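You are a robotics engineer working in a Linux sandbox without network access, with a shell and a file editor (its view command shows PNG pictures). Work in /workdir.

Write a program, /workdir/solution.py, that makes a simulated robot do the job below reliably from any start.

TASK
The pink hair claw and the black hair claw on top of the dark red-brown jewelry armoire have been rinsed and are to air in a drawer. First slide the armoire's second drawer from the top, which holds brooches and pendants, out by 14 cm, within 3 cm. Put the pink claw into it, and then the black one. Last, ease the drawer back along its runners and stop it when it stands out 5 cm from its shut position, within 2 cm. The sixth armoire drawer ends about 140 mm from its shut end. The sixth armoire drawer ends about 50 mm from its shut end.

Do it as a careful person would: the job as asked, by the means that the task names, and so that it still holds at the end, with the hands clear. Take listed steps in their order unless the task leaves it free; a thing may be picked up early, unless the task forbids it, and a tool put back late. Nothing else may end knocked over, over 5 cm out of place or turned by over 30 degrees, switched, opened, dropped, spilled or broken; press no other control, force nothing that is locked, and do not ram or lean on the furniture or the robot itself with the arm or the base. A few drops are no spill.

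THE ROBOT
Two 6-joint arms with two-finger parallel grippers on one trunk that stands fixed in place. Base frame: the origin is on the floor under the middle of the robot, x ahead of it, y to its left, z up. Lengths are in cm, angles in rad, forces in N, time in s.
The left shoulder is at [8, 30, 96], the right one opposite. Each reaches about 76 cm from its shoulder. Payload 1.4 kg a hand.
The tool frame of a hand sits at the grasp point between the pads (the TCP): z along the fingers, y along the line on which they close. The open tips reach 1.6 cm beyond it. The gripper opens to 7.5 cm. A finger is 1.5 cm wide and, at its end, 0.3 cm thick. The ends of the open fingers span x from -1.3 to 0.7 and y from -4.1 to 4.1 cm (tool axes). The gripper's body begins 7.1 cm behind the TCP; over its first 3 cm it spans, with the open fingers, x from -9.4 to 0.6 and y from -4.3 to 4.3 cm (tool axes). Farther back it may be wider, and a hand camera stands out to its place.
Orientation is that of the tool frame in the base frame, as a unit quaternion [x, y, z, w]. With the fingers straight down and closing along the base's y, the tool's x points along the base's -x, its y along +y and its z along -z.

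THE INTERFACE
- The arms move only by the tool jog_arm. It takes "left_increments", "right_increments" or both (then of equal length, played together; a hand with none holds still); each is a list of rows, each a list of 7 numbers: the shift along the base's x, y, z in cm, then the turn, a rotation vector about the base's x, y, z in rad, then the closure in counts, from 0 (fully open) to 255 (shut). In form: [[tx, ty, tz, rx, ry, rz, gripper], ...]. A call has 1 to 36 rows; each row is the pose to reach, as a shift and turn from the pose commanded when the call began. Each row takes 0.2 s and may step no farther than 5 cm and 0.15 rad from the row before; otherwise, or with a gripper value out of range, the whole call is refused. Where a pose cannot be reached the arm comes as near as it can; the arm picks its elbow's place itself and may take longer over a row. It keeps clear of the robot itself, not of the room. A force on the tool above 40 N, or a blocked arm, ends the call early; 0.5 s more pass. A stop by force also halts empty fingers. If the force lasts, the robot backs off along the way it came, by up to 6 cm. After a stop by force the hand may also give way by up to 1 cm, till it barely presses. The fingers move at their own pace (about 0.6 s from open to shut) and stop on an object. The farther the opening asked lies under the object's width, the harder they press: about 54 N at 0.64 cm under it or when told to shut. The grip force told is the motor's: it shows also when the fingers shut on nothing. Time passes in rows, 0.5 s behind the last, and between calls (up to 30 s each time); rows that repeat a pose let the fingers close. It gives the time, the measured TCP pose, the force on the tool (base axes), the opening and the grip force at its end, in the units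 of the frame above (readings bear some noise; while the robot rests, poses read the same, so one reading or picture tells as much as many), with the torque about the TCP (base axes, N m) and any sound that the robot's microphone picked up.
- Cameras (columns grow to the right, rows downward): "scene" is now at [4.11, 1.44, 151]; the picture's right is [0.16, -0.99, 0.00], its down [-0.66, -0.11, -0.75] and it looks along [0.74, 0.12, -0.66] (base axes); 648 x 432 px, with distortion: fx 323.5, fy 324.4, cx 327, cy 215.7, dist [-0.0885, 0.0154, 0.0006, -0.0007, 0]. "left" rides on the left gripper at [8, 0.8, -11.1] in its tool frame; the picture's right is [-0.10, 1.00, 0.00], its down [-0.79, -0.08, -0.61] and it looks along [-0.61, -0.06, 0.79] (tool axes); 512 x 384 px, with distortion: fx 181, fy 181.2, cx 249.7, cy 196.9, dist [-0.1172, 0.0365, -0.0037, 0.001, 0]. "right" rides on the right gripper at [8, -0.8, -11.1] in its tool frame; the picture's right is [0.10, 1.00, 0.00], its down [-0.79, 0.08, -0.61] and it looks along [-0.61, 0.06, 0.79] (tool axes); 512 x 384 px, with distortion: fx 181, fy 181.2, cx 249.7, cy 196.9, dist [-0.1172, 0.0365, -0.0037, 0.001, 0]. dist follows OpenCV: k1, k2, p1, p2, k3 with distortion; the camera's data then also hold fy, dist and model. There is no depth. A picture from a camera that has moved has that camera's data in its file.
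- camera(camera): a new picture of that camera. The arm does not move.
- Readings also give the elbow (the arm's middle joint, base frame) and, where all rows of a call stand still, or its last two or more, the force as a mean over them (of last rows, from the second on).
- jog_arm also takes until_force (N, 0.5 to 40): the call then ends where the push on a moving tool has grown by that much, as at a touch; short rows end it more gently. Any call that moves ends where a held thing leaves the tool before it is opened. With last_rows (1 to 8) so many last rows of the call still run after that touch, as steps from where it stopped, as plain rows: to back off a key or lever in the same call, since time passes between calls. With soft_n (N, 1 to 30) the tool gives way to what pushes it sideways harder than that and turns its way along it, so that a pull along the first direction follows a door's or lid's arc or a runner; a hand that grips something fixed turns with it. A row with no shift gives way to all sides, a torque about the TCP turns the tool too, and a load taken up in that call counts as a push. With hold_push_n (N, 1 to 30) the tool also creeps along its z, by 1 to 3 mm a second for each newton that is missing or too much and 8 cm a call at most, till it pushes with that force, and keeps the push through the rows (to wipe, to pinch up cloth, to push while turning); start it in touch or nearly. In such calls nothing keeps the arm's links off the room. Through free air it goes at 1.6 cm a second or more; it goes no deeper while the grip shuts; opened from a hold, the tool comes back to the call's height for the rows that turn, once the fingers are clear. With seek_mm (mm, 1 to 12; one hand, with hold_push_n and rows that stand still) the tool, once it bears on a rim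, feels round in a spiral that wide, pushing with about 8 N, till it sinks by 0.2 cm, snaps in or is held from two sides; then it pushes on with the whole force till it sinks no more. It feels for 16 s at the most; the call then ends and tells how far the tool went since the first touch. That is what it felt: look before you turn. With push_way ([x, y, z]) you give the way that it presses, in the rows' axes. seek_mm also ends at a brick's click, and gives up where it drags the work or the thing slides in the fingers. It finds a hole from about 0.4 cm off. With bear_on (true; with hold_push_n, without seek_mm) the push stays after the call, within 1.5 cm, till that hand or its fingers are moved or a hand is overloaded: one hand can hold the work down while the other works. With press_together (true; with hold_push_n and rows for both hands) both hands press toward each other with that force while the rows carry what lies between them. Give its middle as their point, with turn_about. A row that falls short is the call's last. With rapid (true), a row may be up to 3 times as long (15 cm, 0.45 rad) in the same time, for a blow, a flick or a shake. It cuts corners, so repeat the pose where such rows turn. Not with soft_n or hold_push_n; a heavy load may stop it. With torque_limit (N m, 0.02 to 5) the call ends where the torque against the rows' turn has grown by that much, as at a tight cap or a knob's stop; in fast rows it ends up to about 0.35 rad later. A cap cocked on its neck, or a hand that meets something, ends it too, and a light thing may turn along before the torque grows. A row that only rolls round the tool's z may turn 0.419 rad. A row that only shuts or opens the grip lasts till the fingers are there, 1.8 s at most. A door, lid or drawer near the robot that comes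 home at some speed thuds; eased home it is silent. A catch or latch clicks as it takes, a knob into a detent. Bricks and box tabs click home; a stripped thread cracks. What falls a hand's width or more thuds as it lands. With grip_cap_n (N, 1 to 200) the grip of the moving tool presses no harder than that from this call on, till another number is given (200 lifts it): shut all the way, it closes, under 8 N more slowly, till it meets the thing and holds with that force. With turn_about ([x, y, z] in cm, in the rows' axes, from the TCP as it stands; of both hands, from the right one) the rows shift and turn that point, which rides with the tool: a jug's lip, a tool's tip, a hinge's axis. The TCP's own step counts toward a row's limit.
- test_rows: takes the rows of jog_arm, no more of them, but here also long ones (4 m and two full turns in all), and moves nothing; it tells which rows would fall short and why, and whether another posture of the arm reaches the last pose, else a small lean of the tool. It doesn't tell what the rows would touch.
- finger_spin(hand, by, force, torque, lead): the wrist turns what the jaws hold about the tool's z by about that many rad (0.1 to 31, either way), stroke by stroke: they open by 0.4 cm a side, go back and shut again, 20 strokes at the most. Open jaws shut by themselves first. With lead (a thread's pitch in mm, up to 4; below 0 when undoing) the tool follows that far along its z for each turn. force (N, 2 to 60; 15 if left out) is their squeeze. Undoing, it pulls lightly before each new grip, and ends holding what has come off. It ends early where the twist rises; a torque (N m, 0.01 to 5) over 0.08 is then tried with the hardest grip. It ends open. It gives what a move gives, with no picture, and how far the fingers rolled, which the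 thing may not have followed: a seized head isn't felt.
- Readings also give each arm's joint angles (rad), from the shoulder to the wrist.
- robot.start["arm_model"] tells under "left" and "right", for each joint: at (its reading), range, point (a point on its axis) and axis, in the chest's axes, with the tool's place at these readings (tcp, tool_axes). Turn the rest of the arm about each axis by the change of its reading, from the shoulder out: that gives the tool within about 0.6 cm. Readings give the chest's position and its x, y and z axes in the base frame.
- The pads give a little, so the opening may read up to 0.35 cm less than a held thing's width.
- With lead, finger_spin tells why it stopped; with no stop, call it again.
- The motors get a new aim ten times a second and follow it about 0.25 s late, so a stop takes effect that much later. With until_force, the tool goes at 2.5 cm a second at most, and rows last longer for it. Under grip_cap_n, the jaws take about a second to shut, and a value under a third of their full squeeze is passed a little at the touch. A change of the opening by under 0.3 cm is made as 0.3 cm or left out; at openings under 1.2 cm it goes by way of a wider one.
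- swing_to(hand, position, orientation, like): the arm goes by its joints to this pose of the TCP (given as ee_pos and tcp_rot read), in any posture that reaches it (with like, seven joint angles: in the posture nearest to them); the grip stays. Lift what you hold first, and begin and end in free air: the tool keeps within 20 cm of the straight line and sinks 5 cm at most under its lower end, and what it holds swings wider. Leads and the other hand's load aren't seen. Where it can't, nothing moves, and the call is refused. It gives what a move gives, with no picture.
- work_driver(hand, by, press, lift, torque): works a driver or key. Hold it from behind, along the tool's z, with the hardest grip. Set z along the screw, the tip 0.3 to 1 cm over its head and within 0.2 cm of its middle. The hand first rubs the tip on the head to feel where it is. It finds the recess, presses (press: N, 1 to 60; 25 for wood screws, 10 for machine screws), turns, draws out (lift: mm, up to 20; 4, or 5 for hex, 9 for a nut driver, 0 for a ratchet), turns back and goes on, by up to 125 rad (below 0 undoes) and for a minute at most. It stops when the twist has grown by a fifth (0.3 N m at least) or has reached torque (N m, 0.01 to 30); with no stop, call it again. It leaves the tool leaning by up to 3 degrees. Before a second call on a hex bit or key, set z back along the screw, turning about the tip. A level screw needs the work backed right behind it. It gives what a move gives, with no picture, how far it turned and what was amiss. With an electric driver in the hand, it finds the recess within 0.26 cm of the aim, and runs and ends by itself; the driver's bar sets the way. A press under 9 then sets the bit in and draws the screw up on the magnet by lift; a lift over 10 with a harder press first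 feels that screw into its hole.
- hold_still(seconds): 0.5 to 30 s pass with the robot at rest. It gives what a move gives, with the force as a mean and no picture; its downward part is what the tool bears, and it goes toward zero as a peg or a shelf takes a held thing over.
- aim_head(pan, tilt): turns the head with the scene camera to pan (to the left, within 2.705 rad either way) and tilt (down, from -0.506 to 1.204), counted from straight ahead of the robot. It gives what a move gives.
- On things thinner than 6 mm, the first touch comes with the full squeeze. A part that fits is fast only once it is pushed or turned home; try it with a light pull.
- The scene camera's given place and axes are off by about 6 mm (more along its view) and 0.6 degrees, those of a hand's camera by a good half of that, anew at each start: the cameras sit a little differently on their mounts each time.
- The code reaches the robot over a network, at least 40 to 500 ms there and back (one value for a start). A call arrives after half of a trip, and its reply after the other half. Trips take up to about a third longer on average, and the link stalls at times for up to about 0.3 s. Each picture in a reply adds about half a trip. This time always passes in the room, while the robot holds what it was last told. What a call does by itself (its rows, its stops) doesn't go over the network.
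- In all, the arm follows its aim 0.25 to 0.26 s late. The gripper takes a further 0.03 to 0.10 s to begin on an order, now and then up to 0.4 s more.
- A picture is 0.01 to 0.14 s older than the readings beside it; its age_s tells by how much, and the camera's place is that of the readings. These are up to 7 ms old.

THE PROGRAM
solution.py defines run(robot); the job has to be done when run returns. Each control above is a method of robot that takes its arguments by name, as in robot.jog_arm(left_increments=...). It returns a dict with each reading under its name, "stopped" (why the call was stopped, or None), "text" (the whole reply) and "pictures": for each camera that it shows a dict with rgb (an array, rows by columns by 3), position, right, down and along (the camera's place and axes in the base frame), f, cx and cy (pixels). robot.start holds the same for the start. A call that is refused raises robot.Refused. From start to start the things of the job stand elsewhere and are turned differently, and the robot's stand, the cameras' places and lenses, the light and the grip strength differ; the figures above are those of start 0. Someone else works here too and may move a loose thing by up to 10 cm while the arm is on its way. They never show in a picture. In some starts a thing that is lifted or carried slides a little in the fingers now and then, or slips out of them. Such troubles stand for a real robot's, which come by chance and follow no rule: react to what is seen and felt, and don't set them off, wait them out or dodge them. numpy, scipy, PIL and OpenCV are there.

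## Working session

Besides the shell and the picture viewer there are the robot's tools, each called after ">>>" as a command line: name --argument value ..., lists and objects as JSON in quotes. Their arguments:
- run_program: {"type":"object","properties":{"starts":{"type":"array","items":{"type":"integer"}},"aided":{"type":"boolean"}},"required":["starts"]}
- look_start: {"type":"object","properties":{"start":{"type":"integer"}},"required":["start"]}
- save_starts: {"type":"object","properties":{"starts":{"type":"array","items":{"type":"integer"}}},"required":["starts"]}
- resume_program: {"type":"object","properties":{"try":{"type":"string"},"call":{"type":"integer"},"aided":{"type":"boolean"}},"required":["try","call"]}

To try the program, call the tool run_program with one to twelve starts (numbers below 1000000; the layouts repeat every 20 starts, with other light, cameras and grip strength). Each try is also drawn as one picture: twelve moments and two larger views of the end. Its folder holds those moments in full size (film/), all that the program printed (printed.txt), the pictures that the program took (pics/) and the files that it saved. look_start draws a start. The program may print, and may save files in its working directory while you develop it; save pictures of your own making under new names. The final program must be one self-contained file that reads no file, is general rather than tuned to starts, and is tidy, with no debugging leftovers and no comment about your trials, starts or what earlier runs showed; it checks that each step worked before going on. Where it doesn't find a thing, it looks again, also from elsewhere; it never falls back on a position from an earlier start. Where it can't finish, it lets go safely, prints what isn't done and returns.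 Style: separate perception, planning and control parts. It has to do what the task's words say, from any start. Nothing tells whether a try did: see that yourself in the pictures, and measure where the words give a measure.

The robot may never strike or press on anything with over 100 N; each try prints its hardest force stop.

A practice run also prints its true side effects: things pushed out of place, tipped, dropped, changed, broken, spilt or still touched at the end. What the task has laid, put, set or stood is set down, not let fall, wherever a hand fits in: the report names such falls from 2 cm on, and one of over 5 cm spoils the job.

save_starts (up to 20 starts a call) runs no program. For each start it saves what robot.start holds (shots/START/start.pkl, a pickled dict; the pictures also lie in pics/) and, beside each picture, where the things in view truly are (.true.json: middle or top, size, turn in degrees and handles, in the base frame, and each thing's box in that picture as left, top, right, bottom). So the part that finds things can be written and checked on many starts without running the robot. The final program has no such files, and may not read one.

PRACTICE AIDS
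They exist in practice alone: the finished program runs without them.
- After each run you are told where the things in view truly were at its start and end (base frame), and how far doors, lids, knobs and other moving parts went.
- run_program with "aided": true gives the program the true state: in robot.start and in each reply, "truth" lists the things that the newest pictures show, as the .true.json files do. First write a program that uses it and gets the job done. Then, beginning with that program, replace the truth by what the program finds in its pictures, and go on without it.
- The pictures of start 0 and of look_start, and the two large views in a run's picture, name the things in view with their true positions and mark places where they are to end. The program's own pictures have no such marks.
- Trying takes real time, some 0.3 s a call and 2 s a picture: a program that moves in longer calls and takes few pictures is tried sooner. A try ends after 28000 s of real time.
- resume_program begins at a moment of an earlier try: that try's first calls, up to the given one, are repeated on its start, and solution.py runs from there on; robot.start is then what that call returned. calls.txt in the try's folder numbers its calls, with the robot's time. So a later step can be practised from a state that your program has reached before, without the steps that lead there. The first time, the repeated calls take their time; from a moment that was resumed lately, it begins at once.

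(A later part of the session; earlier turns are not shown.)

```bash
cd /workdir; ls; ls runs | tail -30; cat src/20_things.py
```

```text
build.py
dev
pics
runs
shots
solution.py
src
src_v1
src_v2
start0
view
018_start26
019_start27
019_start28
019_start31
019_start32
019_start34
019_start41
020_start30
020_start33
020_start35
020_start36
020_start37
020_start38
020_start39
021_start113
021_start13
021_start207
021_start342
021_start451
021_start568
021_start679
021_start784
022_start207
023_start1058
023_start1121
023_start1200
023_start1314
023_start207
023_start816
023_start930

# ------------------------------------------------------ models of the things

# The armoire: its top with the rounded rim, its drawers' fronts and knobs (from the top down),
# the tray of the drawer that is used, and the corner posts.
TOP_Z = 103.1
RIM_Z, RIM_RADIUS = 102.3, 0.82
HALF_RIM = [(-1.88, 0), (-2.1, 3), (-2.5, 6), (-3.0, 9), (-3.4, 12), (-3.6, 14),
            (-2.07, 16.8), (-3.1, 21.65), (-36.8, 21.65), (-36.8, 0)]
RIM = np.array(HALF_RIM + [(u, -v) for u, v in HALF_RIM[-2::-1]])
FRONT_HALF, FRONT_MIDDLE, FRONT_END, FRONT_BACK = 15.3, -2.05, -3.46, -4.75
FRONTS = [(92.65, 97.7), (83.4, 92.05), (73.65, 82.8), (64.5, 73.3), (54.95, 64.0)]
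KNOB_HEIGHTS = [95.0, 87.8, 78.5, 68.9, 59.5]
DRAWER = 1
PLATE_U, PLATE_RADIUS = -2.0, 1.46
KNOB_U, KNOB_WIDTH = -0.7, 2.0
TRAY_Z, TRAY_HALF, TRAY_WALL_Z = 84.1, 14.5, 91.5
TOP_KNOB_BOX = [(-3.0, -1.3, KNOB_HEIGHTS[0] - 1.3), (0.3, 1.3, KNOB_HEIGHTS[0] + 1.3)]
POST_U, POST_V, POST_RADIUS = -5.2, 18.15, 2.25


def front_u(v):
    """Where the bowed face of a shut drawer lies."""
    return FRONT_MIDDLE + (FRONT_END - FRONT_MIDDLE) * (np.asarray(v) / FRONT_HALF) ** 2


def lid_outline():
    """The outer edge of the armoire's top, seen from above."""
    return RIM + RIM_RADIUS * np.sign(RIM - RIM.mean(0))


@dataclass
class Edges:
    """Points on edges that show in pictures.  A rounded edge has a radius and
    shows where the line of sight grazes it, on the side that `outward` names."""
    points: np.ndarray
    tangents: np.ndarray
    outward: np.ndarray
    radius: np.ndarray
    slides: np.ndarray
    STEP = 0.3

    @staticmethod
    def along(polyline, outward=(0, 0, 0), radius=0.0, slides=False):
        points, tangents = resample(polyline, Edges.STEP)
        ones = np.ones(len(points))
        return Edges(points, tangents, np.outer(ones, outward), ones * radius, ones * slides)

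    @staticmethod
    def joined(parts):
        return Edges(*(np.concatenate(values)
                       for values in zip(*(vars(part).values() for part in parts))))


def armoire_edges():
    rim = Edges.along(np.c_[RIM, np.full(len(RIM), RIM_Z)], radius=RIM_RADIUS)
    rim.outward = np.cross(rim.tangents, UP)
    parts = [rim]
    across = np.linspace(-FRONT_HALF, FRONT_HALF, 13)
    circle = np.linspace(0, 2 * np.pi, 25)
    for index, ((low, high), knob_z) in enumerate(zip(FRONTS, KNOB_HEIGHTS)):
        slides = index == DRAWER
        for z in (low, high):
            bow = np.c_[front_u(across), across, np.full(13, z)]
            parts.append(Edges.along(bow, slides=slides))
        for v in (-FRONT_HALF, FRONT_HALF):
            parts.append(Edges.along([(FRONT_END, v, low), (FRONT_END, v, high)], slides=slides))
        plate = np.c_[np.full(25, PLATE_U), PLATE_RADIUS * np.cos(circle),
                      knob_z + PLATE_RADIUS * np.sin(circle)]
        parts.append(Edges.along(plate, slides=slides))
    high = FRONTS[DRAWER][1]
    parts.append(Edges.along([(FRONT_BACK, -FRONT_HALF, high), (FRONT_BACK, FRONT_HALF, high)],
                             slides=True))
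    for side in (-1, 1):
        wall = [(u, side * (TRAY_HALF + 0.5), TRAY_WALL_Z) for u in (FRONT_BACK, -22)]
        parts.append(Edges.along(wall, slides=True))
        post = [(POST_U, side * POST_V, z) for z in (60, 87)]
        parts.append(Edges.along(post, outward=side * ALONG, radius=POST_RADIUS))
    return Edges.joined(parts)


def sight_blockers(opening):
    """Boxes (low corner, high corner) that lie just inside the armoire's wood."""
    low, high = FRONTS[DRAWER]
    boxes = [[(-35, -19.0, 0), (FRONT_END - 0.4, 19.0, 101.5)],
             [(-36, -21.0, 101.8), (-3.7, 21.0, 102.8)],
             [(-36, -7.0, 101.8), (-2.4, 7.0, 102.8)],
             [(opening + FRONT_BACK + 0.2, -14.9, low + 0.2), (opening + FRONT_END - 0.2, 14.9, high - 0.2)],
             [(opening + FRONT_BACK + 0.2, -8.0, low + 0.2), (opening + FRONT_MIDDLE - 0.6, 8.0, high - 0.2)],
             [(-30, -14.6, low + 0.2), (opening + FRONT_BACK, 14.6, TRAY_WALL_Z - 0.3)]]
    return np.array(boxes)


# A claw, standing on its teeth with its wings up; the axes are its length, its width and its height.
CLAW_LENGTH, CLAW_WIDTH, CLAW_HEIGHT = 6.0, 3.1, 4.3
CLAW_BARS = [lattice((-3, 3), (0.15 * side, 1.15 * side), (1.95, 2.4)) for side in (-1, 1)]
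CLAW_WINGS = [np.array([(a, w * side, h) for a in (-1.3, 1.3)
                        for w, h in [(0.3, 2.4), (0.65, 2.4), (1.4, 4.2), (1.15, 4.3)]]) for side in (-1, 1)]
CLAW_TEETH = np.array([[(a + 0.3 * side, w * side, h)
                        for w, h in [(1.0, 2.0), (1.35, 1.35), (1.15, 0.65), (0.15, 0.2)]]
                       for side in (-1, 1) for a in np.linspace(-2.4, 2.4, 5)])
TOOTH_THICKNESS = 0.4
CLAW_PARTS = [np.array([(a * end, w * side, h) for end in (-1, 1) for side in (-1, 1) for a, w, h in
                        [(2.8, 0.4, 0), (2.8, 1.3, 0.5), (2.8, 1.55, 1.3), (3, 1.15, 2.4)]]),
              np.vstack(CLAW_WINGS)]
CLAW_CORNERS = np.vstack(CLAW_PARTS)
CLAW_SKIN = np.array([(a, side * w, h) for side in (-1, 1)
                      for w, h, half, count in [(0.7, 0.1, 2.7, 3), (1.55, 1.1, 2.7, 4), (1.1, 2.4, 3.0, 4),
                                                (1.35, 4.3, 1.3, 2)]
                      for a in np.linspace(-half, half, count)])
CLAW_MIDDLE = np.array([0, 0, 1.9])


def resting(roll, tilt):
    """The claw, rolled about its length and tilted, with its middle over the origin and its foot at z = 0."""
    R = turn(tilt * ALONG) @ turn(roll * OUT)
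    return Pose(R, -R @ CLAW_MIDDLE * [1, 1, 0] - UP * (CLAW_CORNERS @ R.T)[:, 2].min())


CLAW_RESTS = {"upright": resting(0, 0), "on its side": resting(1.6, 0), "upside down": resting(np.pi, 0),
              "on its end": resting(0, 1.52), "leaning": resting(0, 2.3)}


@dataclass
class Claw:
    """A claw at rest: the spot under its middle, the heading of its length and how it lies;
    and how well it matched a picture that showed that share of it."""
    spot: np.ndarray
    yaw: float
    rest: str = "upright"
    match: float = 0.0
    shown: float = 1.0

    @property
    def in_tray(self):
        return self.spot[2] < TRAY_WALL_Z

    @property
    def pose(self):
        return level_pose(self.spot, self.yaw) @ CLAW_RESTS[self.rest]


@dataclass(eq=False)
class Grip:
    """A way to hold a claw: the claw's axis that the fingers close along, the width between the pads,
    the places (in the claw's frame) that they press between, the height that the fingers stay over,
    a cost, and which of its two sides the hand comes from."""
    axis: int
    width: float
    contacts: np.ndarray
    floor: float = 0.0
    cost: float = 0.0
    flipped: bool = False

    def heading(self, claw):
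        return heading_of(claw.pose.R[:, self.axis]) + (0.5 - self.flipped) * np.pi


BY_ENDS = Grip(0, CLAW_LENGTH, lattice([0], (-0.6, 0, 0.6), [2.1]))
BY_TEETH = Grip(1, CLAW_WIDTH, lattice(np.linspace(-2.2, 2.2, 9), [0], [1.45]))
BY_WING_ENDS = Grip(0, 2.6, lattice([0], (-0.9, 0, 0.9), [3.8]), floor=2.4, cost=3.0)
BY_WINGS = Grip(1, 2.7, lattice((-0.6, 0, 0.6), [0], [3.9]), floor=2.4, cost=8.0)
BY_HEIGHT = Grip(2, CLAW_HEIGHT, lattice((-0.8, 0, 0.8), (-0.5, 0, 0.5), [2.1]), cost=2.0)
GRIPS = {rest: [replace(grip, flipped=flipped) for grip in grips for flipped in (False, True)]
         for rest, grips in {"upright": [BY_ENDS, BY_TEETH, BY_WING_ENDS, BY_WINGS],
                             "on its side": [BY_ENDS, BY_HEIGHT],
                             "upside down": [BY_ENDS, BY_TEETH],
                             "on its end": [BY_TEETH, BY_HEIGHT],
                             "leaning": [BY_TEETH, replace(BY_ENDS, cost=8.0)]}.items()}


def solid_boxes(opening):
    """Boxes (low corner, high corner) round the armoire's parts; the tray's floor is left out."""
    low, high = FRONTS[DRAWER]
    back, face = opening + FRONT_BACK, opening + FRONT_MIDDLE
    boxes = [[(-37.6, -22.5, 101.3), (-1.1, 22.5, TOP_Z)],
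             [(-37.0, -20.5, high + 0.5), (FRONT_MIDDLE, 20.5, 102.0)],
             [(-37.0, -20.5, 0.0), (0.0, 20.5, low - 2.5)],
             TOP_KNOB_BOX,
             [(back, -FRONT_HALF, low), (face - 1.3, FRONT_HALF, high)],
             [(back, -11.0, low), (face - 0.9, 11.0, high)]]
    for side in (-1, 1):
        v = sorted(side * np.array([TRAY_HALF - 0.1, FRONT_HALF]))
        boxes.append([(-30.0, v[0], low), (back, v[1], TRAY_WALL_Z)])
        v = sorted(side * np.array([FRONT_HALF, 22.0]))
        boxes.append([(-37.0, v[0], 0.0), (-2.9, v[1], 102.0)])
    return boxes


# Space that the arms keep out of: the back of the top, where bottles stand, and the
# room to either side of the armoire.
ROOM_BOXES = [[(-60, -31, 100), (-21.8, 21, 120)],
              [(-60, -90, 0), (5, -31, 130)],
              [(-60, -90, 0), (36, -30, 90)],
              [(-60, 44, 0), (0, 110, 107)],
              [(-60, 50, 0), (-15, 110, 130)]]
```

```bash
cd /workdir; cat src/70_job.py
```

```text
# ------------------------------------------------------------------- the job

WORKING_OPENING, AIRING_OPENING = 15.4, 5.0
COLOURS = ("pink", "black")
CLAW_SQUEEZE, KNOB_SQUEEZE = 20, 200
ATTEMPTS = 8


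class Job:
    """The steps of the job; each looks, plans, moves and checks the outcome."""

    def __init__(self, robot):
        self.robot = robot
        self.locator = Locator(robot.start)
        self.hands = {side: Hand(robot, side, self.locator) for side in SIDES}
        self.world = World()
        self.wood = None
        self.stowed = []

    @property
    def arms(self):
        return [hand.arm for hand in self.hands.values()]

    # Looking

    def scene_view(self, picture=None):
        picture = picture or self.robot.camera(camera="scene")["pictures"]["scene"]
        tools = {side: read_tool(hand.readings, side) for side, hand in self.hands.items()}
        return self.locator.scene_view(picture, tools)

    def face_armoire(self, aside=0.0):
        eye = self.robot.start["pictures"]["scene"]["position"]
        sight = self.locator.base().inverse().carry([(-3, 0, 97)])[0] - eye
        self.robot.aim_head(pan=heading_of(sight) + aside, tilt=float(np.arcsin(-unit(sight)[2])))

    def find_armoire(self):
        found = self.locator.discover(self.scene_view(self.robot.start["pictures"]["scene"]))
        for pan in (0.0, 0.5, -0.5, 1.0, -1.0):
            if not found:
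                self.robot.aim_head(pan=pan, tilt=0.75)
                found = self.locator.discover(self.scene_view())
        if not found:
            raise Trouble("the armoire is not in sight")
        self.world.robot_base = self.locator.base()
        self.face_armoire()

    def look_from_head(self, doubt=0.3):
        """Park the arms, and measure the drawer's opening in a view from the head."""
        self.park()
        for aside in (0.2, -0.2, 0.0):
            view = self.scene_view()
            opening = self.locator.fit_scene_view(view, self.world.opening, doubt)
            if opening is not None:
                self.world.opening = opening
                return view
            self.face_armoire(aside)
        raise Trouble("the armoire is lost from sight")

    def look_from_hand(self, hand, doubt=None, held=None):
        """Correct the hand's place by its camera; given a doubt, measure the drawer's opening too."""
        picture = self.robot.camera(camera=hand.side)["pictures"][hand.side]
        view = self.locator.hand_view(picture, hand.side, hand.gap, held)
        opening = self.locator.fit_hand_view(view, hand.side, self.world.opening, doubt or 0.2)
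        if doubt and opening is not None:
            self.world.opening = opening
        return view

    def views_from(self, plan_viewpoint):
        """Views from each hand in turn that can get to its viewpoint, the handiest first."""
        plans = {hand: plan_viewpoint(hand.arm, self.locator.mounts[side], self.world)
                 for side, hand in self.hands.items()}
        for hand in sorted(plans, key=lambda hand: plans[hand].cost + 0.2 * hand.miss(plans[hand].pose)):
            note("look", describe(plans[hand]))  # dev
            if plans[hand].feasible:
                self.travel_to(hand, plans[hand].pose)
                yield self.look_from_hand(hand)

    def note_claws(self, finder, colours):
        self.world.claws.update({colour: claw for colour in colours if (claw := finder.find(colour))})

    def survey_top(self, view):
        finder = TopFinder(view, self.wood)
        self.wood = finder.wood
        self.note_claws(finder, [colour for colour in COLOURS if colour not in self.stowed])

    def survey_trinkets(self):
        for view in self.views_from(plan_tray_look):
            keep("tray", view, None, opening=self.world.opening)  # dev
            self.world.trinkets = KDTree(TrayFinder(view, self.world.opening).trinkets() - (self.world.opening, 0))
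            return

    def find_in_tray(self, colour):
        """Look into the drawer for a claw that the world lacks.  Tells whether it is there."""
        for view in self.views_from(plan_tray_look):
            keep("tray", view, None, opening=self.world.opening)  # dev
            self.note_claws(TrayFinder(view, self.world.opening), [*self.stowed, colour])
            if colour in self.world.claws:
                return True
        return False

    def search(self, colour):
        """Look for a claw on the top from the head, then in the drawer and on the top from the hands."""
        self.world = self.world.without(colour)
        self.survey_top(self.look_from_head())
        if colour in self.world.claws or self.find_in_tray(colour):
            return
        for view in self.views_from(plan_top_look):
            self.survey_top(view)
            if colour in self.world.claws:
                return
        raise Trouble(f"the {colour} claw is not to be seen")

    # Moving

    def travel(self, hand, end, held=None):
        """Move an arm to the joint angles `end`.  The move ends early if what it holds slips out."""
        for _ in range(3):
            body = Body.of(hand.arm, hand.gap, held)
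            path, room = plan_route(body, hand.joints, end, self.world, held is not None)
            note("route", hand.side, "room", room, body.room(path[[0, -1]], self.world.boxes()))  # dev
            if room < -0.7:
                break
            if hand.follow(path, 1.4 if held else 3.5) or (held and not hand.holds):
                return
            if np.abs(hand.joints - end).max() < 0.08:
                return
        raise Trouble("there is no free way for the arm")

    def travel_to(self, hand, goal, held=None):
        """Move a hand to a pose, with the other arm parked out of its way."""
        for other in self.hands.values():
            if other is not hand:
                self.park([other])
        self.travel(hand, hand.arm.inverse(goal)[0], held)

    def park(self, hands=None):
        for hand in hands or self.hands.values():
            if np.abs(hand.joints - PARKED).max() > 0.15:
                self.travel(hand, PARKED)

    # The drawer

    def slide_drawer(self, goal):
        """Bring the drawer to an opening, and check from the head that it stays there."""
        self.world.claws = {colour: claw for colour, claw in self.world.claws.items() if not claw.in_tray}
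        for _ in range(4):
            plan = min((plan_knob_grip(arm, self.world, goal) for arm in self.arms), key=lambda plan: plan.cost)
            note("knob", describe(plan))  # dev
            if not plan.feasible:
                raise Trouble("the knob is out of reach")
            hand = self.hands[plan.arm.side]
            self.slide_by_knob(hand, plan, goal)
            self.look_from_head(doubt=1.0)
            if abs(self.world.opening - goal) < 0.9:
                return
        raise Trouble("the drawer doesn't come to rest where it should")

    def slide_by_knob(self, hand, plan, goal):
        """Take the knob, slide the drawer, let go and back off."""
        planned_at = self.world.opening
        hand.open_to(plan.gap)
        self.travel_to(hand, plan.along(1.0))
        self.look_from_hand(hand, doubt=0.3)
        hand.go_straight(plan.along(0.5), 1.5)
        self.look_from_hand(hand, doubt=0.3)
        plan.pose = plan.pose.shifted((self.world.opening - planned_at) * OUT)
        for share in (0.3, 0.0):
            if hand.feel_to(plan.along(share)):
                hand.settle(plan.along(share), 0.3)
        hand.shut(KNOB_SQUEEZE)
        self.draw(hand, goal)
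        hand.open_to(plan.gap)
        hand.go_by(KNOB_RETREAT * plan.way, 1.0)

    def draw(self, hand, goal):
        """Slide the drawer while the hand holds its knob, and then take the strain off the arm."""
        stretch = 0.0
        for _ in range(4):
            rest = goal - self.world.opening
            if abs(rest) < 0.3 or abs(hand.gap - KNOB_WIDTH) > 0.5:
                break
            before = hand.pose.p[0]
            smooth = hand.go_by(rest * OUT, 0.8)
            gone = hand.pose.p[0] - before
            stretch = stretch + rest - gone if smooth else 0.0
            self.world.opening += gone
            if abs(rest) > 3:
                self.look_from_hand(hand, doubt=0.5)
        hand.go_by(-0.8 * np.clip(stretch, -3, 3) * OUT, 0.8)

    # The claws

    def stow(self, colour):
        """Set a claw down in the drawer.  One that has fallen into it is taken up and set down anew."""
        self.search(colour)
        failed = []
        for _ in range(ATTEMPTS):
            plan = plan_transfer(self.arms, self.world, colour, failed)
            if not plan:
                break
            spot = self.world.claws[colour].spot
            if self.move_claw(self.hands[plan.take.arm.side], plan, sure=bool(failed)) and self.find_in_tray(colour):
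                self.stowed.append(colour)
                return
            self.search(colour)
            failed = [*failed, plan] if np.linalg.norm(self.world.claws[colour].spot - spot) < 1.5 else []
        if not self.world.claws[colour].in_tray:
            raise Trouble(f"the {colour} claw can't be picked up")
        print(f"The {colour} claw lies in the drawer, but it fell there and could not be set down anew.")
        self.stowed.append(colour)

    def move_claw(self, hand, plan, sure):
        """One attempt at taking a claw and setting it down.  Tells whether that worked."""
        if not self.approach(hand, plan, sure):
            return False
        if self.close_in(hand, plan):
            hand.shut(CLAW_SQUEEZE)
        claw = self.world.claws.pop(plan.colour)
        if hand.holds and hand.gap > plan.grip.width - 1.7:
            held = squared_up(hand.pose.inverse() @ claw.pose, plan.grip)
            put = plan_set_down(hand.arm, self.world, held, max(hand.gap, plan.grip.width), hand.pose.R, plan.put)
            note("put", describe(put))  # dev
            if put.feasible and hand.go_by(LIFT * UP, 0.8) and hand.holds:
                return self.put(hand, put, held)
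        if hand.holds:
            hand.feel_to(plan.take.pose)
        self.release(hand, plan.take)
        return False

    def spot_claw(self, hand, colour, reach):
        """Correct a claw's place by the hand's camera.  Tells False if the view says that it has gone."""
        view, claw = self.look_from_hand(hand), self.world.claws[colour]
        finder = TrayFinder(view, self.world.opening) if claw.in_tray else TopFinder(view, self.wood)
        seen = finder.refine(colour, claw, reach)
        note("refined", seen.spot - claw.spot, np.degrees(seen.yaw - claw.yaw), seen.match, seen.shown)  # dev
        keep("claw", view, None, claw=seen, colour=colour)  # dev
        if seen.shown < 0.45:
            return True
        if seen.match < 0.12 or np.linalg.norm(seen.spot - claw.spot) > 1.8 or abs(seen.yaw - claw.yaw) > 0.45:
            return False
        self.world.claws[colour] = seen
        return True

    def approach(self, hand, plan, sure):
        """Bring the hand over a claw, and plan the stroke to it anew from what the hand sees.
        Tells False if it proves to be out of reach or, unless its place is sure, to have gone."""
        height = self.world.claws[plan.colour].spot[2]
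        hand.open_to(plan.take.gap)
        self.travel_to(hand, plan.take.along(1.0).shifted(2 * UP))
        if not self.spot_claw(hand, plan.colour, 3.0) and not sure:
            return False
        claw = self.world.claws[plan.colour]
        self.world.claws[plan.colour] = replace(claw, spot=np.r_[claw.spot[:2], height])
        plan.take = plan_claw_grip(hand.arm, self.world, plan.colour, plan.grip, plan.take)
        note("take", describe(plan.take))  # dev
        if plan.take.feasible:
            self.travel_to(hand, plan.take.along(1.0))
        return plan.take.feasible

    def close_in(self, hand, plan):
        """Bring the open fingers round a claw; the stroke follows what is seen.  Tells whether they got there."""
        take = plan.take
        tool_on_claw = self.world.claws[plan.colour].pose.inverse() @ take.pose
        for share in (0.45, 0.0):
            self.spot_claw(hand, plan.colour, 1.0)
            take.pose = self.world.claws[plan.colour].pose @ tool_on_claw
            if hand.feel_to(take.along(share)):
                hand.settle(take.along(share), 0.3)
            if hand.miss(take.along(share)) > 1.0:
                return False
        self.look_from_hand(hand)  # dev
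        return True

    def put(self, hand, put, held):
        """Carry the held claw into the drawer and set it down.  Tells whether that worked."""
        for _ in range(3):
            self.travel_to(hand, put.along(1.0), held)
            inject(hand)  # dev
            if not hand.holds:
                hand.open_to(put.gap)
                return False
            for share in (0.5, 0.0):
                if hand.holds:
                    self.look_from_hand(hand, held=held)
                    if hand.feel_to(put.along(share)):
                        hand.settle(put.along(share), 0.35)
            kept = hand.holds
            if not kept or hand.pose.p[2] < put.pose.p[2] + 1.3:
                self.release(hand, put)
                return kept
            hand.go_straight(put.along(1.0), 1.0)
        raise Trouble("something blocks the way into the drawer")

    @staticmethod
    def release(hand, stroke):
        """Open the fingers and draw the hand back along a stroke."""
        hand.open_to(stroke.gap)
        out = unit(stroke.way)
        hand.go_by(out * max(0.0, dot(stroke.along(1.0).p - hand.pose.p, out)), 1.0)

    # The whole

    def let_go(self):
        """Lower a claw that is still held until it rests, open the fingers and draw the arms back."""
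        for hand in self.hands.values():
            if hand.holds:
                u, _, z = hand.pose.p
                if u < self.world.opening + FRONT_BACK:
                    floor = TOP_Z if u < FRONT_MIDDLE else TRAY_Z
                    hand.go_by(min(0.0, floor + 2.2 - z) * UP, 0.6, until_force=14)
                hand.open_to(min(FULL_GAP, hand.gap + 1.5))
                hand.go_by(-6 * hand.pose.R[:, 2], 1.0, until_force=14)
        if self.world.robot_base:
            self.park()

    def open_drawer(self):
        self.survey_top(self.look_from_head())
        self.slide_drawer(WORKING_OPENING)
        self.survey_trinkets()

    def steps(self):
        return [("find the armoire", self.find_armoire),
                ("slide the drawer out", self.open_drawer),
                *((f"put the {colour} claw into the drawer", partial(self.stow, colour)) for colour in COLOURS),
                ("ease the drawer back", partial(self.slide_drawer, AIRING_OPENING))]

    def carry_out(self, step):
        """Do a step.  After trouble, begin it once more with empty hands and parked arms."""
        try:
            step()
        except (Trouble, self.robot.Refused):
            note("RETRY", traceback.format_exc()[-200:])  # dev
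            self.let_go()
            step()


def squared_up(held, grip):
    """A claw's pose in the tool's frame once the pads have squared it up and centred it."""
    axis = held.R[:, grip.axis]
    R = turn(np.cross(axis, ALONG) * np.sign(axis[1])) @ held.R
    middle = held.carry(grip.contacts).mean(0) * [1, 0, 1]
    return Pose(R, middle - R @ grip.contacts.mean(0))


def run(robot):
    robot = Recorder(robot)  # dev
    job = Job(robot)
    steps = job.steps()
    try:
        while steps:
            job.carry_out(steps[0][1])
            steps.pop(0)
    except (Trouble, robot.Refused) as trouble:
        print(f"Stopped, as {trouble}. Not done: {'; '.join(name for name, _ in steps)}.")
        with suppress(Trouble, robot.Refused):
            job.let_go()
    finally:  # dev
        robot.save()  # dev
```

```bash
cd /workdir; cat src/60_control.py; cat src/50_planning.py
```

```text
# ------------------------------------------------------------------- control

class Trouble(Exception):
    """A step can't be done."""


class Hand:
    """Moves one arm; poses are those of the true tool in the armoire's frame."""
    MOST_ROWS = 36

    def __init__(self, robot, side, locator):
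        self.robot, self.side, self.locator = robot, side, locator
        self.readings = robot.start
        self.closure = 0

    @property
    def arm(self):
        return self.locator.arm(self.side)

    @property
    def joints(self):
        return self.arm.model.inverse(read_tool(self.readings, self.side))[0]

    @property
    def pose(self):
        return self.arm.forward(self.joints)[0]

    @property
    def gap(self):
        return self.readings[self.side + "_finger_gap"]

    @property
    def holds(self):
        return self.closure == 255 and self.gap > 0.5 and self.readings[self.side + "_finger_force"] > 3

    def miss(self, goal):
        return float(np.linalg.norm(goal.p - self.pose.p))

    def _jog(self, steps, **options):
        """Play rows of steps from the commanded pose.  Tells whether all of them were played."""
        rows = [[*map(float, step), self.closure] for step in steps]
        self.readings = self.robot.jog_arm(**{self.side + "_increments": rows}, **options)
        trace(self, rows, options)  # dev
        return not self.readings["stopped"] and "out of reach" not in self.readings["text"]

    def follow(self, path, speed, **options):
        """Go along a path of joint angles at `speed` cm a row, starting and stopping gently."""
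        model = self.arm.model
        poses = model.forward(path)[0]
        legs = poses[:-1].step_to(poses[1:])
        effort = np.max([np.linalg.norm(legs[:, :3], axis=1) / speed,
                         np.linalg.norm(legs[:, 3:], axis=1) / min(0.11, 0.045 * speed)], 0)
        marks = np.r_[0, np.cumsum(effort + 1e-9)]
        count = int(marks[-1]) + 3
        pace = np.minimum(np.minimum(np.arange(count) + 1, count - np.arange(count)), 3.0)
        at = np.cumsum(pace) * marks[-1] / pace.sum()
        aims = model.forward(np.column_stack([np.interp(at, marks, angles) for angles in path.T]))[0]
        origin = poses[0]
        for first in range(0, count, self.MOST_ROWS):
            batch = aims[first:first + self.MOST_ROWS]
            if not self._jog(origin.step_to(batch), **options):
                return False
            origin = batch[-1]
        return True

    def go_straight(self, goal, speed, **options):
        here = self.pose
        line = here.nudged(np.outer(np.linspace(0, 1, 12), here.step_to(goal)))
        return self.follow(self.arm.inverse(line)[0], speed, **options)

    def go_by(self, shift, speed, **options):
        return self.go_straight(self.pose.shifted(shift), speed, **options)

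    def settle(self, goal, within):
        """Make up for what the soft joints have left the tool short of a goal."""
        for _ in range(3):
            miss = self.pose.step_to(goal)
            if np.linalg.norm(miss * [1, 1, 1, 6, 6, 6]) < within:
                break
            if not self.go_straight(self.pose.nudged(0.8 * miss), 1.0):
                return False
        return True

    def feel_to(self, goal):
        """Go straight to a goal, and stop at a touch.  Tells whether it got there untouched.
        The joints' friction can read like a touch, so a stop far from the goal is tried more firmly."""
        for force in (14, 28):
            if self.go_straight(goal, 0.6, until_force=force):
                return True
            if self.miss(goal) < 1.0 or (self.closure == 255 and not self.holds):
                break
        return False

    def open_to(self, gap):
        self.closure = round(255 * (1 - gap / FULL_GAP))
        self._jog(np.zeros((2, 6)))

    def shut(self, force):
        self.closure = 255
        self._jog(np.zeros((6, 6)), grip_cap_n=force)


# ------------------------------------------------------------------ planning

@dataclass
class World:
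    """What is known of the things' places, in the armoire's frame.  The trinkets are points
    on the drawer's floor, given as they lie when it is shut."""
    opening: float = 0.0
    claws: dict = field(default_factory=dict)
    trinkets: KDTree = field(default_factory=lambda: KDTree(np.zeros((0, 2))))
    robot_base: Pose = None

    def without(self, colour):
        return replace(self, claws={name: claw for name, claw in self.claws.items() if name != colour})

    def boxes(self):
        """The obstacles, as rows of centre, half sizes and yaw."""
        def row(corners, frame):
            low, high = np.min(corners, 0), np.max(corners, 0)
            return [*frame.carry([(low + high) / 2])[0], *(high - low) / 2, heading_of(frame.R[:, 0])]

        rows = [row(box, level_pose((0, 0, 0), 0)) for box in solid_boxes(self.opening) + ROOM_BOXES]
        rows += [row(box, self.robot_base) for box in TRUNK_BOXES]
        for claw in self.claws.values():
            rows += [row(CLAW_RESTS[claw.rest].carry(part), level_pose(claw.spot, claw.yaw))
                     for part in CLAW_PARTS]
        return np.array(rows, np.float32)

    def trinket_room(self, points):
        """For each set of points, the least level distance of its low ones to the trinkets (3 at most)."""
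        distances, _ = self.trinkets.query(points[..., :2] - (self.opening, 0), distance_upper_bound=3)
        return np.minimum(distances + np.maximum(points[..., 2] - TRAY_Z - 2.2, 0), 3).min(-1)

    def support(self, places):
        """How far places lie inside the area, seen from above, of the top and the open drawer."""
        u, v = places[..., 0], np.abs(places[..., 1])
        over_top = np.minimum(-2.5 - u, 21.0 - v)
        return np.maximum(over_top, np.minimum(self.opening + FRONT_BACK - u, TRAY_HALF - v))


def clearance(centres, radii, boxes):
    """For each set of balls, its least distance to the boxes (negative inside; 6 at most)."""
    x, y, z = np.ascontiguousarray(np.moveaxis(centres, -1, 0), np.float32)
    radii = radii.astype(np.float32)
    least = np.full(x.shape, 6, np.float32)
    for cx, cy, cz, hx, hy, hz, yaw in boxes:
        a, b = x - cx, y - cy
        if yaw:
            a, b = a * np.cos(yaw) + b * np.sin(yaw), b * np.cos(yaw) - a * np.sin(yaw)
        a, b, c = np.abs(a) - hx, np.abs(b) - hy, np.abs(z - cz) - hz
        outside = np.sqrt(np.maximum(a, 0) ** 2 + np.maximum(b, 0) ** 2 + np.maximum(c, 0) ** 2)
        np.minimum(least, outside + np.minimum(np.maximum(np.maximum(a, b), c), 0) - radii, out=least)
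    return least.min(-1)


def lack(value, wanted, scale):
    """The cost of falling short of a wanted value."""
    return (np.maximum(wanted - value, 0) / scale) ** 2


def strain(room, slack, wanted_room):
    """The cost of passing close to things or to the limits of the joints."""
    return lack(room, wanted_room, 0.45) + lack(room, 0.2, 0.08) + lack(slack, 0.12, 0.05) + lack(slack, 0.03, 0.008)


@dataclass
class Body:
    """An arm with its gripper at one opening, and with what it holds, as balls."""
    arm: Arm
    balls: np.ndarray

    @staticmethod
    def of(arm, gap, held=None):
        balls = hand_balls(arm.side, gap)
        if held:
            balls = np.vstack([balls, np.c_[held.carry(CLAW_SKIN), np.zeros(len(CLAW_SKIN))]])
        return Body(arm, balls)

    def room(self, q, boxes, tool=None):
        """Clearance at these joint angles; a tool pose that is out of reach may be given too."""
        reached, skeleton = self.arm.forward(q)
        centres = np.concatenate([(tool or reached).carry(self.balls[:, :3]), arm_ball_centres(skeleton)], -2)
        return clearance(centres, np.r_[self.balls[:, 3], ARM_RADII], boxes)

    def check(self, tool, boxes):
        """Clearance and joint slack at these poses of the tool."""
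        q, slack = self.arm.inverse(tool)
        return self.room(q, boxes, tool), slack


@dataclass
class Stroke:
    """A straight move of the tool to a pose, from `way` away of it, with the fingers `gap` apart.
    `row` holds the figures that it was laid out from."""
    arm: Arm
    pose: Pose
    way: np.ndarray
    gap: float
    cost: float = 0.0
    room: float = 0.0
    slack: float = 0.0
    row: np.ndarray = None

    @property
    def feasible(self):
        return self.room > 0.1 and self.slack > 0.02

    def along(self, shares):
        """The tool's poses at these shares of the way out; the shares make the first axis."""
        return self.pose.shifted(np.multiply.outer(shares, self.way))


def best_stroke(lay_out, low, high, trials=240, rounds=12, like=None):
    """The stroke of least cost among those that lay_out makes of rows between the bounds.
    The search takes in the surroundings of an earlier stroke, if one is given."""
    seeds = []
    if like:
        scatter = np.random.default_rng(0).normal(0, 0.03, (trials // 4, len(low)))
        seeds = [like.row, np.clip(like.row + scatter * np.subtract(high, low), low, high)]
    row, _ = minimise(lambda rows: lay_out(rows).cost, low, high, trials, rounds, seeds)
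    many = lay_out(row[None])
    return Stroke(many.arm, many.pose[0], many.way[0], many.gap,
                  float(many.cost[0]), float(many.room[0]), float(many.slack[0]), row)


def way_back(R, slant):
    """A direction back from the fingertips that keeps to the plane of the pads."""
    return R[..., 0] * np.sin(slant)[..., None] - R[..., 2] * np.cos(slant)[..., None]


FINGERS_DOWN = np.diag([-1.0, 1.0, -1.0])
FINGERS_TO_FRONT = np.array([[0.0, 0, -1], [0, -1, 0], [-1, 0, 0]])
KNOB_GAP = 4.4
KNOB_RETREAT = 0.6
LIFT = 3.0
RELEASE_HEIGHT = 0.3


def leaning_tool(heading, pitch, roll=0.0):
    """Orientations with the fingers pitched from straight down toward a heading."""
    level = turn(np.multiply.outer(heading, UP))
    return level @ turn(np.multiply.outer(roll, OUT)) @ turn(np.multiply.outer(-pitch, ALONG)) @ FINGERS_DOWN


def plan_knob_grip(arm, world, goal):
    """How to take the drawer's knob so that it can be slid to the opening `goal`."""
    body, gripping = Body.of(arm, KNOB_GAP), Body.of(arm, KNOB_WIDTH)
    knob = np.array([KNOB_U + world.opening, 0, KNOB_HEIGHTS[DRAWER]])
    slide = (goal - world.opening) * OUT
    before, after = world.boxes(), replace(world, opening=goal).boxes()
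    tips = gripping.balls[gripping.balls[:, 2] > 0, :3]

    def lay_out(rows):
        roll, skew, pitch = rows.T
        R = turn(np.outer(roll, OUT)) @ turn(np.outer(skew, UP)) @ turn(np.outer(pitch, ALONG)) @ FINGERS_TO_FRONT
        lead = -((tips - [-0.5, 0, 0]) @ np.swapaxes(R, 1, 2))[..., 0].min(-1) + 0.15
        depth = (lead - (KNOB_U - PLATE_U) + 0.25) / -R[:, 0, 2]
        pose = Pose(R, knob + 0.5 * R[..., 0] - depth[:, None] * R[..., 2])
        stroke = Stroke(arm, pose, -9 * R[..., 2], KNOB_GAP)
        coming, going = stroke.along([0, 0.5, 1]), stroke.along([0, 0.3, KNOB_RETREAT]).shifted(slide)
        room, slack = np.minimum(body.check(coming, before), body.check(going, after)).min(1)
        slack = np.minimum(slack, arm.inverse(pose.shifted(slide / 2))[1])
        cost = (strain(room, slack, 1.5) + lack(slack, 0.3, 0.3) + (skew / 0.15) ** 2 + (pitch / 0.6) ** 2
                + lack(1.7 - depth, 1.0, 0.15) + 0.3 * np.sin(roll) ** 2)
        return replace(stroke, cost=cost, room=room, slack=slack)

    return best_stroke(lay_out, (-np.pi, -0.4, -1.0), (np.pi, 0.4, 1.0))


def plan_look(arm, mount, world, corners, eye):
    """A pose from which the hand's camera, near the place `eye`, has the corners in the part of its
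    picture that the gripper leaves free."""
    body, boxes = Body.of(arm, FULL_GAP), world.boxes()
    ahead = heading_of(eye - arm.base.p)

    def lay_out(rows):
        R = leaning_tool(ahead + rows[:, 3], rows[:, 4], rows[:, 5])
        pose = Pose(R, eye + rows[:, :3] - R @ mount.p)
        seen = (pose @ mount).inverse().carry(corners)
        right, down = np.arctan2(seen[..., 0], seen[..., 2]), np.arctan2(seen[..., 1], seen[..., 2])
        framing = lack(-np.abs(right), -0.85, 0.1) + lack(down, -0.75, 0.05) + lack(-down, 0.1, 0.15)
        room, slack = body.check(pose, boxes)
        cost = strain(room, slack, 3.5) + framing.sum(1) + np.sum((rows[:, :3] / (2.0, 6.0, 5.0)) ** 2, 1)
        return Stroke(arm, pose, 0 * pose.p, FULL_GAP, cost, room, slack)

    return best_stroke(lay_out, (-8, -12, -6, -1.3, -0.6, -0.5), (8, 12, 10, 1.3, 1.2, 0.5), 150, 14)


def plan_tray_look(arm, mount, world):
    """A pose from which the hand's camera overlooks the floor of the open drawer."""
    front = world.opening + FRONT_BACK
    floor = lattice((-3, front), (-TRAY_HALF, TRAY_HALF), [TRAY_Z + 1])
    return plan_look(arm, mount, world, floor, np.array([front, 0, 108.0]))


def plan_top_look(arm, mount, world):
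    """A pose from which the hand's camera overlooks the front part of the top."""
    return plan_look(arm, mount, world, lattice((-22, -3), (-20, 20), [TOP_Z]), np.array([10.0, 0, 126.0]))


def bite(points):
    """How far points, given in the tool's frame, lie within the outline of the pads."""
    x, z = points[..., 0], points[..., 2]
    return np.minimum(np.minimum(0.35 - x, 1.7 - z), 0.8 * (x + 1.2) + 0.6 * (1.6 - z))


def plan_claw_grip(arm, world, colour, grip, like=None):
    """How to take a claw by a grip."""
    claw, boxes = world.claws[colour], world.without(colour).boxes()
    contacts = claw.pose.carry(grip.contacts)
    corners = claw.pose.carry(CLAW_CORNERS[CLAW_CORNERS[:, 2] > grip.floor])
    middle = claw.pose.carry([CLAW_MIDDLE])
    heading = grip.heading(claw)
    gap, reach, rise = FULL_GAP, 6.5, 2.5
    if claw.in_tray:
        gap, reach, rise = min(FULL_GAP, max(grip.width + 2.2, 6.0)), 9.0, 7.0
    balls = hand_balls(arm.side, gap)
    fingers, body = balls[balls[:, 2] > -3], Body(arm, balls[balls[:, 2] <= -3])
    tips = fingers[fingers[:, 2] > 1, :3]

    def lay_out(rows):
        skew, roll, pitch, ahead, height, slant = rows.T
        R = leaning_tool(heading + skew, pitch, roll)
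        pad = contacts.mean(0) + ahead[:, None] * turn(np.outer(heading + skew, UP))[..., 0] + np.outer(height, UP)
        pad += R[..., 1] * dot(contacts.mean(0) - pad, R[..., 1])[:, None]
        pose = Pose(R, pad + 0.6 * R[..., 0])
        stroke = Stroke(arm, pose, reach * way_back(R, slant), gap)
        path = pose.shifted(np.stack([0 * stroke.way, 0.5 * stroke.way, stroke.way, 0 * stroke.way + LIFT * UP]))
        room, slack = body.check(path, boxes)
        room = np.minimum(room, clearance(path.carry(fingers[:, :3]), fingers[:, 3], boxes[1:])).min(0)
        slack = (slack + [[0], [0], [0], [0.04]]).min(0)
        skim = (pose.carry(fingers[:, :3])[..., 2] - fingers[:, 3]).min(-1) - claw.spot[2]
        skim -= grip.floor - (grip.floor > 0) * np.abs(R[:, 2, 1]) * (gap - grip.width) / 2
        local = pose.inverse()
        lever = np.linalg.norm((local.carry(contacts) - local.carry(middle))[..., ::2], axis=-1)
        depth = (bite(local.carry(contacts)) - 0.1 * (lever - lever.min(-1, keepdims=True))).max(-1)
        play = gap / 2 - np.abs(local.carry(corners)[..., 1]).max(-1)
        cost = (strain(room, slack, 1.3) + lack(skim, 0.65, 0.15) + lack(depth, 0.9, 0.25) + lack(depth, 0.3, 0.05)
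                + lack(play, 1.3, 0.45) + (skew / 0.2) ** 2 + (roll / 0.15) ** 2 + (ahead / 2.0) ** 2
                + (slant / 0.7) ** 2 + (pitch / 1.0) ** 4 + lack(stroke.way[:, 2], rise, 2.0)
                + lack(world.trinket_room(pose.carry(tips)), 1.0, 0.4) + grip.cost)
        return replace(stroke, cost=cost, room=np.min([room, skim, depth, play], 0), slack=slack)

    return best_stroke(lay_out, (-0.6, -0.45, -0.6, -3.0, -1.0, -1.0), (0.6, 0.45, 1.65, 3.0, 2.0, 0.6), like=like)


def may_reach(arm, claw, grip):
    """A quick test of whether a grip is worth planning."""
    skew, pitch = lattice((-0.35, 0, 0.35), np.linspace(-0.4, 1.6, 11)).T
    R = leaning_tool(grip.heading(claw) + skew, pitch)
    return arm.inverse(Pose(R, claw.pose.carry(grip.contacts).mean(0) - R[..., 2]))[1].max() > -0.05


def plan_set_down(arm, world, held, width, carried, like=None):
    """How to set down in the drawer a claw that has the pose `held` in the tool's frame.
    It stands as it stood while the tool has the orientation `carried`, or one turned about z.
    The first claw keeps to one side, to leave room for the second."""
    gap = min(FULL_GAP, width + 1.4)
    body, boxes = Body.of(arm, gap, held), world.boxes()
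    middle = held.carry([CLAW_MIDDLE])[0]
    low_parts = np.vstack([held.carry(CLAW_SKIN), body.balls[body.balls[:, 2] > 1, :3]])
    heading = heading_of(-arm.base.p) - heading_of(carried[:, 1]) + np.pi / 2
    first = not any(claw.in_tray for claw in world.claws.values())

    def lay_out(rows):
        yaw, lean_u, lean_v, u, v, slant = rows.T
        R = turn(np.c_[lean_u, lean_v, 0 * u]) @ turn(np.outer(heading + yaw, UP)) @ carried
        lowest = (low_parts @ R[:, 2].T).min(0)
        pose = Pose(R, np.c_[u, v, TRAY_Z + RELEASE_HEIGHT - lowest] - R @ middle * [1, 1, 0])
        way = way_back(R, slant)
        way *= 9.0 / np.maximum(way[:, 2:], 0.6)
        stroke = Stroke(arm, pose, way, gap)
        room, slack = np.min(body.check(stroke.along([0, 0.25, 0.5, 0.75, 1]), boxes), 1)
        centre = pose.p + R @ middle
        roll = dot(np.c_[lean_u, lean_v], (R @ held.R[:, 0])[:, :2])
        cost = (strain(room, slack, 1.6) + (lean_u ** 2 + lean_v ** 2) / 0.3 ** 2 + (slant / 1.5) ** 2
                + lack(TRAY_Z + 2.6, centre[:, 2], 0.35) + lack(way[:, 2], 9, 1.0)
                + lack(world.trinket_room(pose.carry(low_parts)), 1.2, 0.45) + first * lack(np.abs(v), 4.5, 2.5)
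                + lack(world.support(centre + way), 3.5, 1.2) + lack(0.2, np.abs(roll), 0.12))
        return replace(stroke, cost=cost, room=room, slack=slack)

    reach = (world.opening + FRONT_BACK - 1.5, TRAY_HALF - 2.5)
    return best_stroke(lay_out, (-np.pi, -1, -1, -4, -reach[1], -1.0), (np.pi, 1, 1, *reach, 0.6), 300, 16, like)


@dataclass
class Transfer:
    """How to move a claw: the grip on it, the stroke to take it and the stroke to set it down."""
    colour: str
    grip: Grip
    take: Stroke
    put: Stroke


def plan_transfer(arms, world, colour, failed=()):
    """The best way to set a claw down in the drawer, or None.  Those that have failed count less."""
    claw = world.claws[colour]
    options = []
    for arm in arms:
        for grip in GRIPS[claw.rest]:
            too_fine = grip.floor > 0 and claw.in_tray and claw.match < 0.85
            if not too_fine and may_reach(arm, claw, grip):
                take = plan_claw_grip(arm, world, colour, grip)
                failures = sum(plan.grip is grip and plan.take.arm.side == arm.side for plan in failed)
                options.append((take.cost + 4 * failures, grip, take))
    best, least = None, np.inf
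    for cost, grip, take in sorted(options, key=lambda option: option[0]):
        if take.feasible and cost + 1.5 < least:
            held = take.pose.inverse() @ claw.pose
            put = plan_set_down(take.arm, world.without(colour), held, grip.width, take.pose.R)
            if put.feasible and cost + put.cost < least:
                best, least = Transfer(colour, grip, take, put), cost + put.cost
                note("  option", grip.axis, grip.flipped, grip.width, describe(take), describe(put))  # dev
    return best


def plan_route(body, start, end, world, carrying=False):
    """Joint angles from start to end round the obstacles, and the least clearance on the way.
    What is carried stays low, and over the top or the drawer."""
    boxes = world.boxes()
    ends = body.room(np.array([start, end]), boxes)

    def paths(rows, count):
        share = np.linspace(0, 1, count)[:, None]
        bulges = np.pad(rows.reshape(-1, 2, 4), ((0, 0), (0, 0), (0, 2)))
        q = start + share * (end - start) + np.sin(np.pi * share * (1, 2)) @ bulges
        return np.clip(q, *(body.arm.model.limits + (0.02, -0.02)).T)

    def cost(rows):
        q = paths(rows, 18)
        places = body.arm.forward(q)[0].p
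        gone = np.linalg.norm(places - places[:, :1], axis=-1), np.linalg.norm(places - places[:, -1:], axis=-1)
        wanted = np.minimum(np.minimum(ends[0] + 0.3 * gone[0], ends[1] + 0.3 * gone[1]), 2.2 if carrying else 3.5)
        slack = body.arm.model.slack(q)
        total = lack(body.room(q, boxes), wanted, 0.3) + lack(slack, np.minimum(slack[:, [0, -1]].min(), 0.1), 0.02)
        if carrying:
            total += lack(world.support(places), 3.0, 2.0) + lack(TOP_Z + 5, places[..., 2], 3.0)
        return total.mean(1) + 3 * dot(rows, rows)

    best = np.zeros(8)
    if cost(best[None])[0] > 0.05:
        reach = np.array([0.5, 0.9, 0.9, 0.9, 0.25, 0.4, 0.4, 0.4])
        near = np.random.default_rng(0).normal(0, 0.2, (100, 8)) * reach
        best, _ = minimise(cost, -reach, reach, 80, 14, [best, near])
    q = paths(best[None], 60)[0]
    return q, float(np.min(body.room(q, boxes) - min(ends.min(), 0)))
```

```bash
cd /workdir; cat dev/n.sh; dev/n.sh runs/023_start207 30 75 1 | cut -c1-220
```

```text
#!/bin/bash
# compact notes: n.sh RUNDIR [from-call] [to-call] [j]
awk -v a=${2:-0} -v b=${3:-9999} -v j=${4:-0} '{n=substr($1,2)+0; if(n>=a&&n<=b&&(j||$2!="jog"||/stopped|heard|reach/)&&!($2=="route"&&$5>1.5)) print}' /workdir/runs/$1/notes.txt | sed -e 's/ dq .*//' -e 's/array(//g' -e 's/  */ /g' -e 's/tcp moved/d/' | cut -c1-200awk: fatal: cannot open file `/workdir/runs/runs/023_start207/notes.txt' for reading: No such file or directory
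```

```bash
cd /workdir; dev/n.sh runs/023_start816 33 75 1 | cut -c1-220
```

```text
awk: fatal: cannot open file `/workdir/runs/runs/023_start816/notes.txt' for reading: No such file or directory
```

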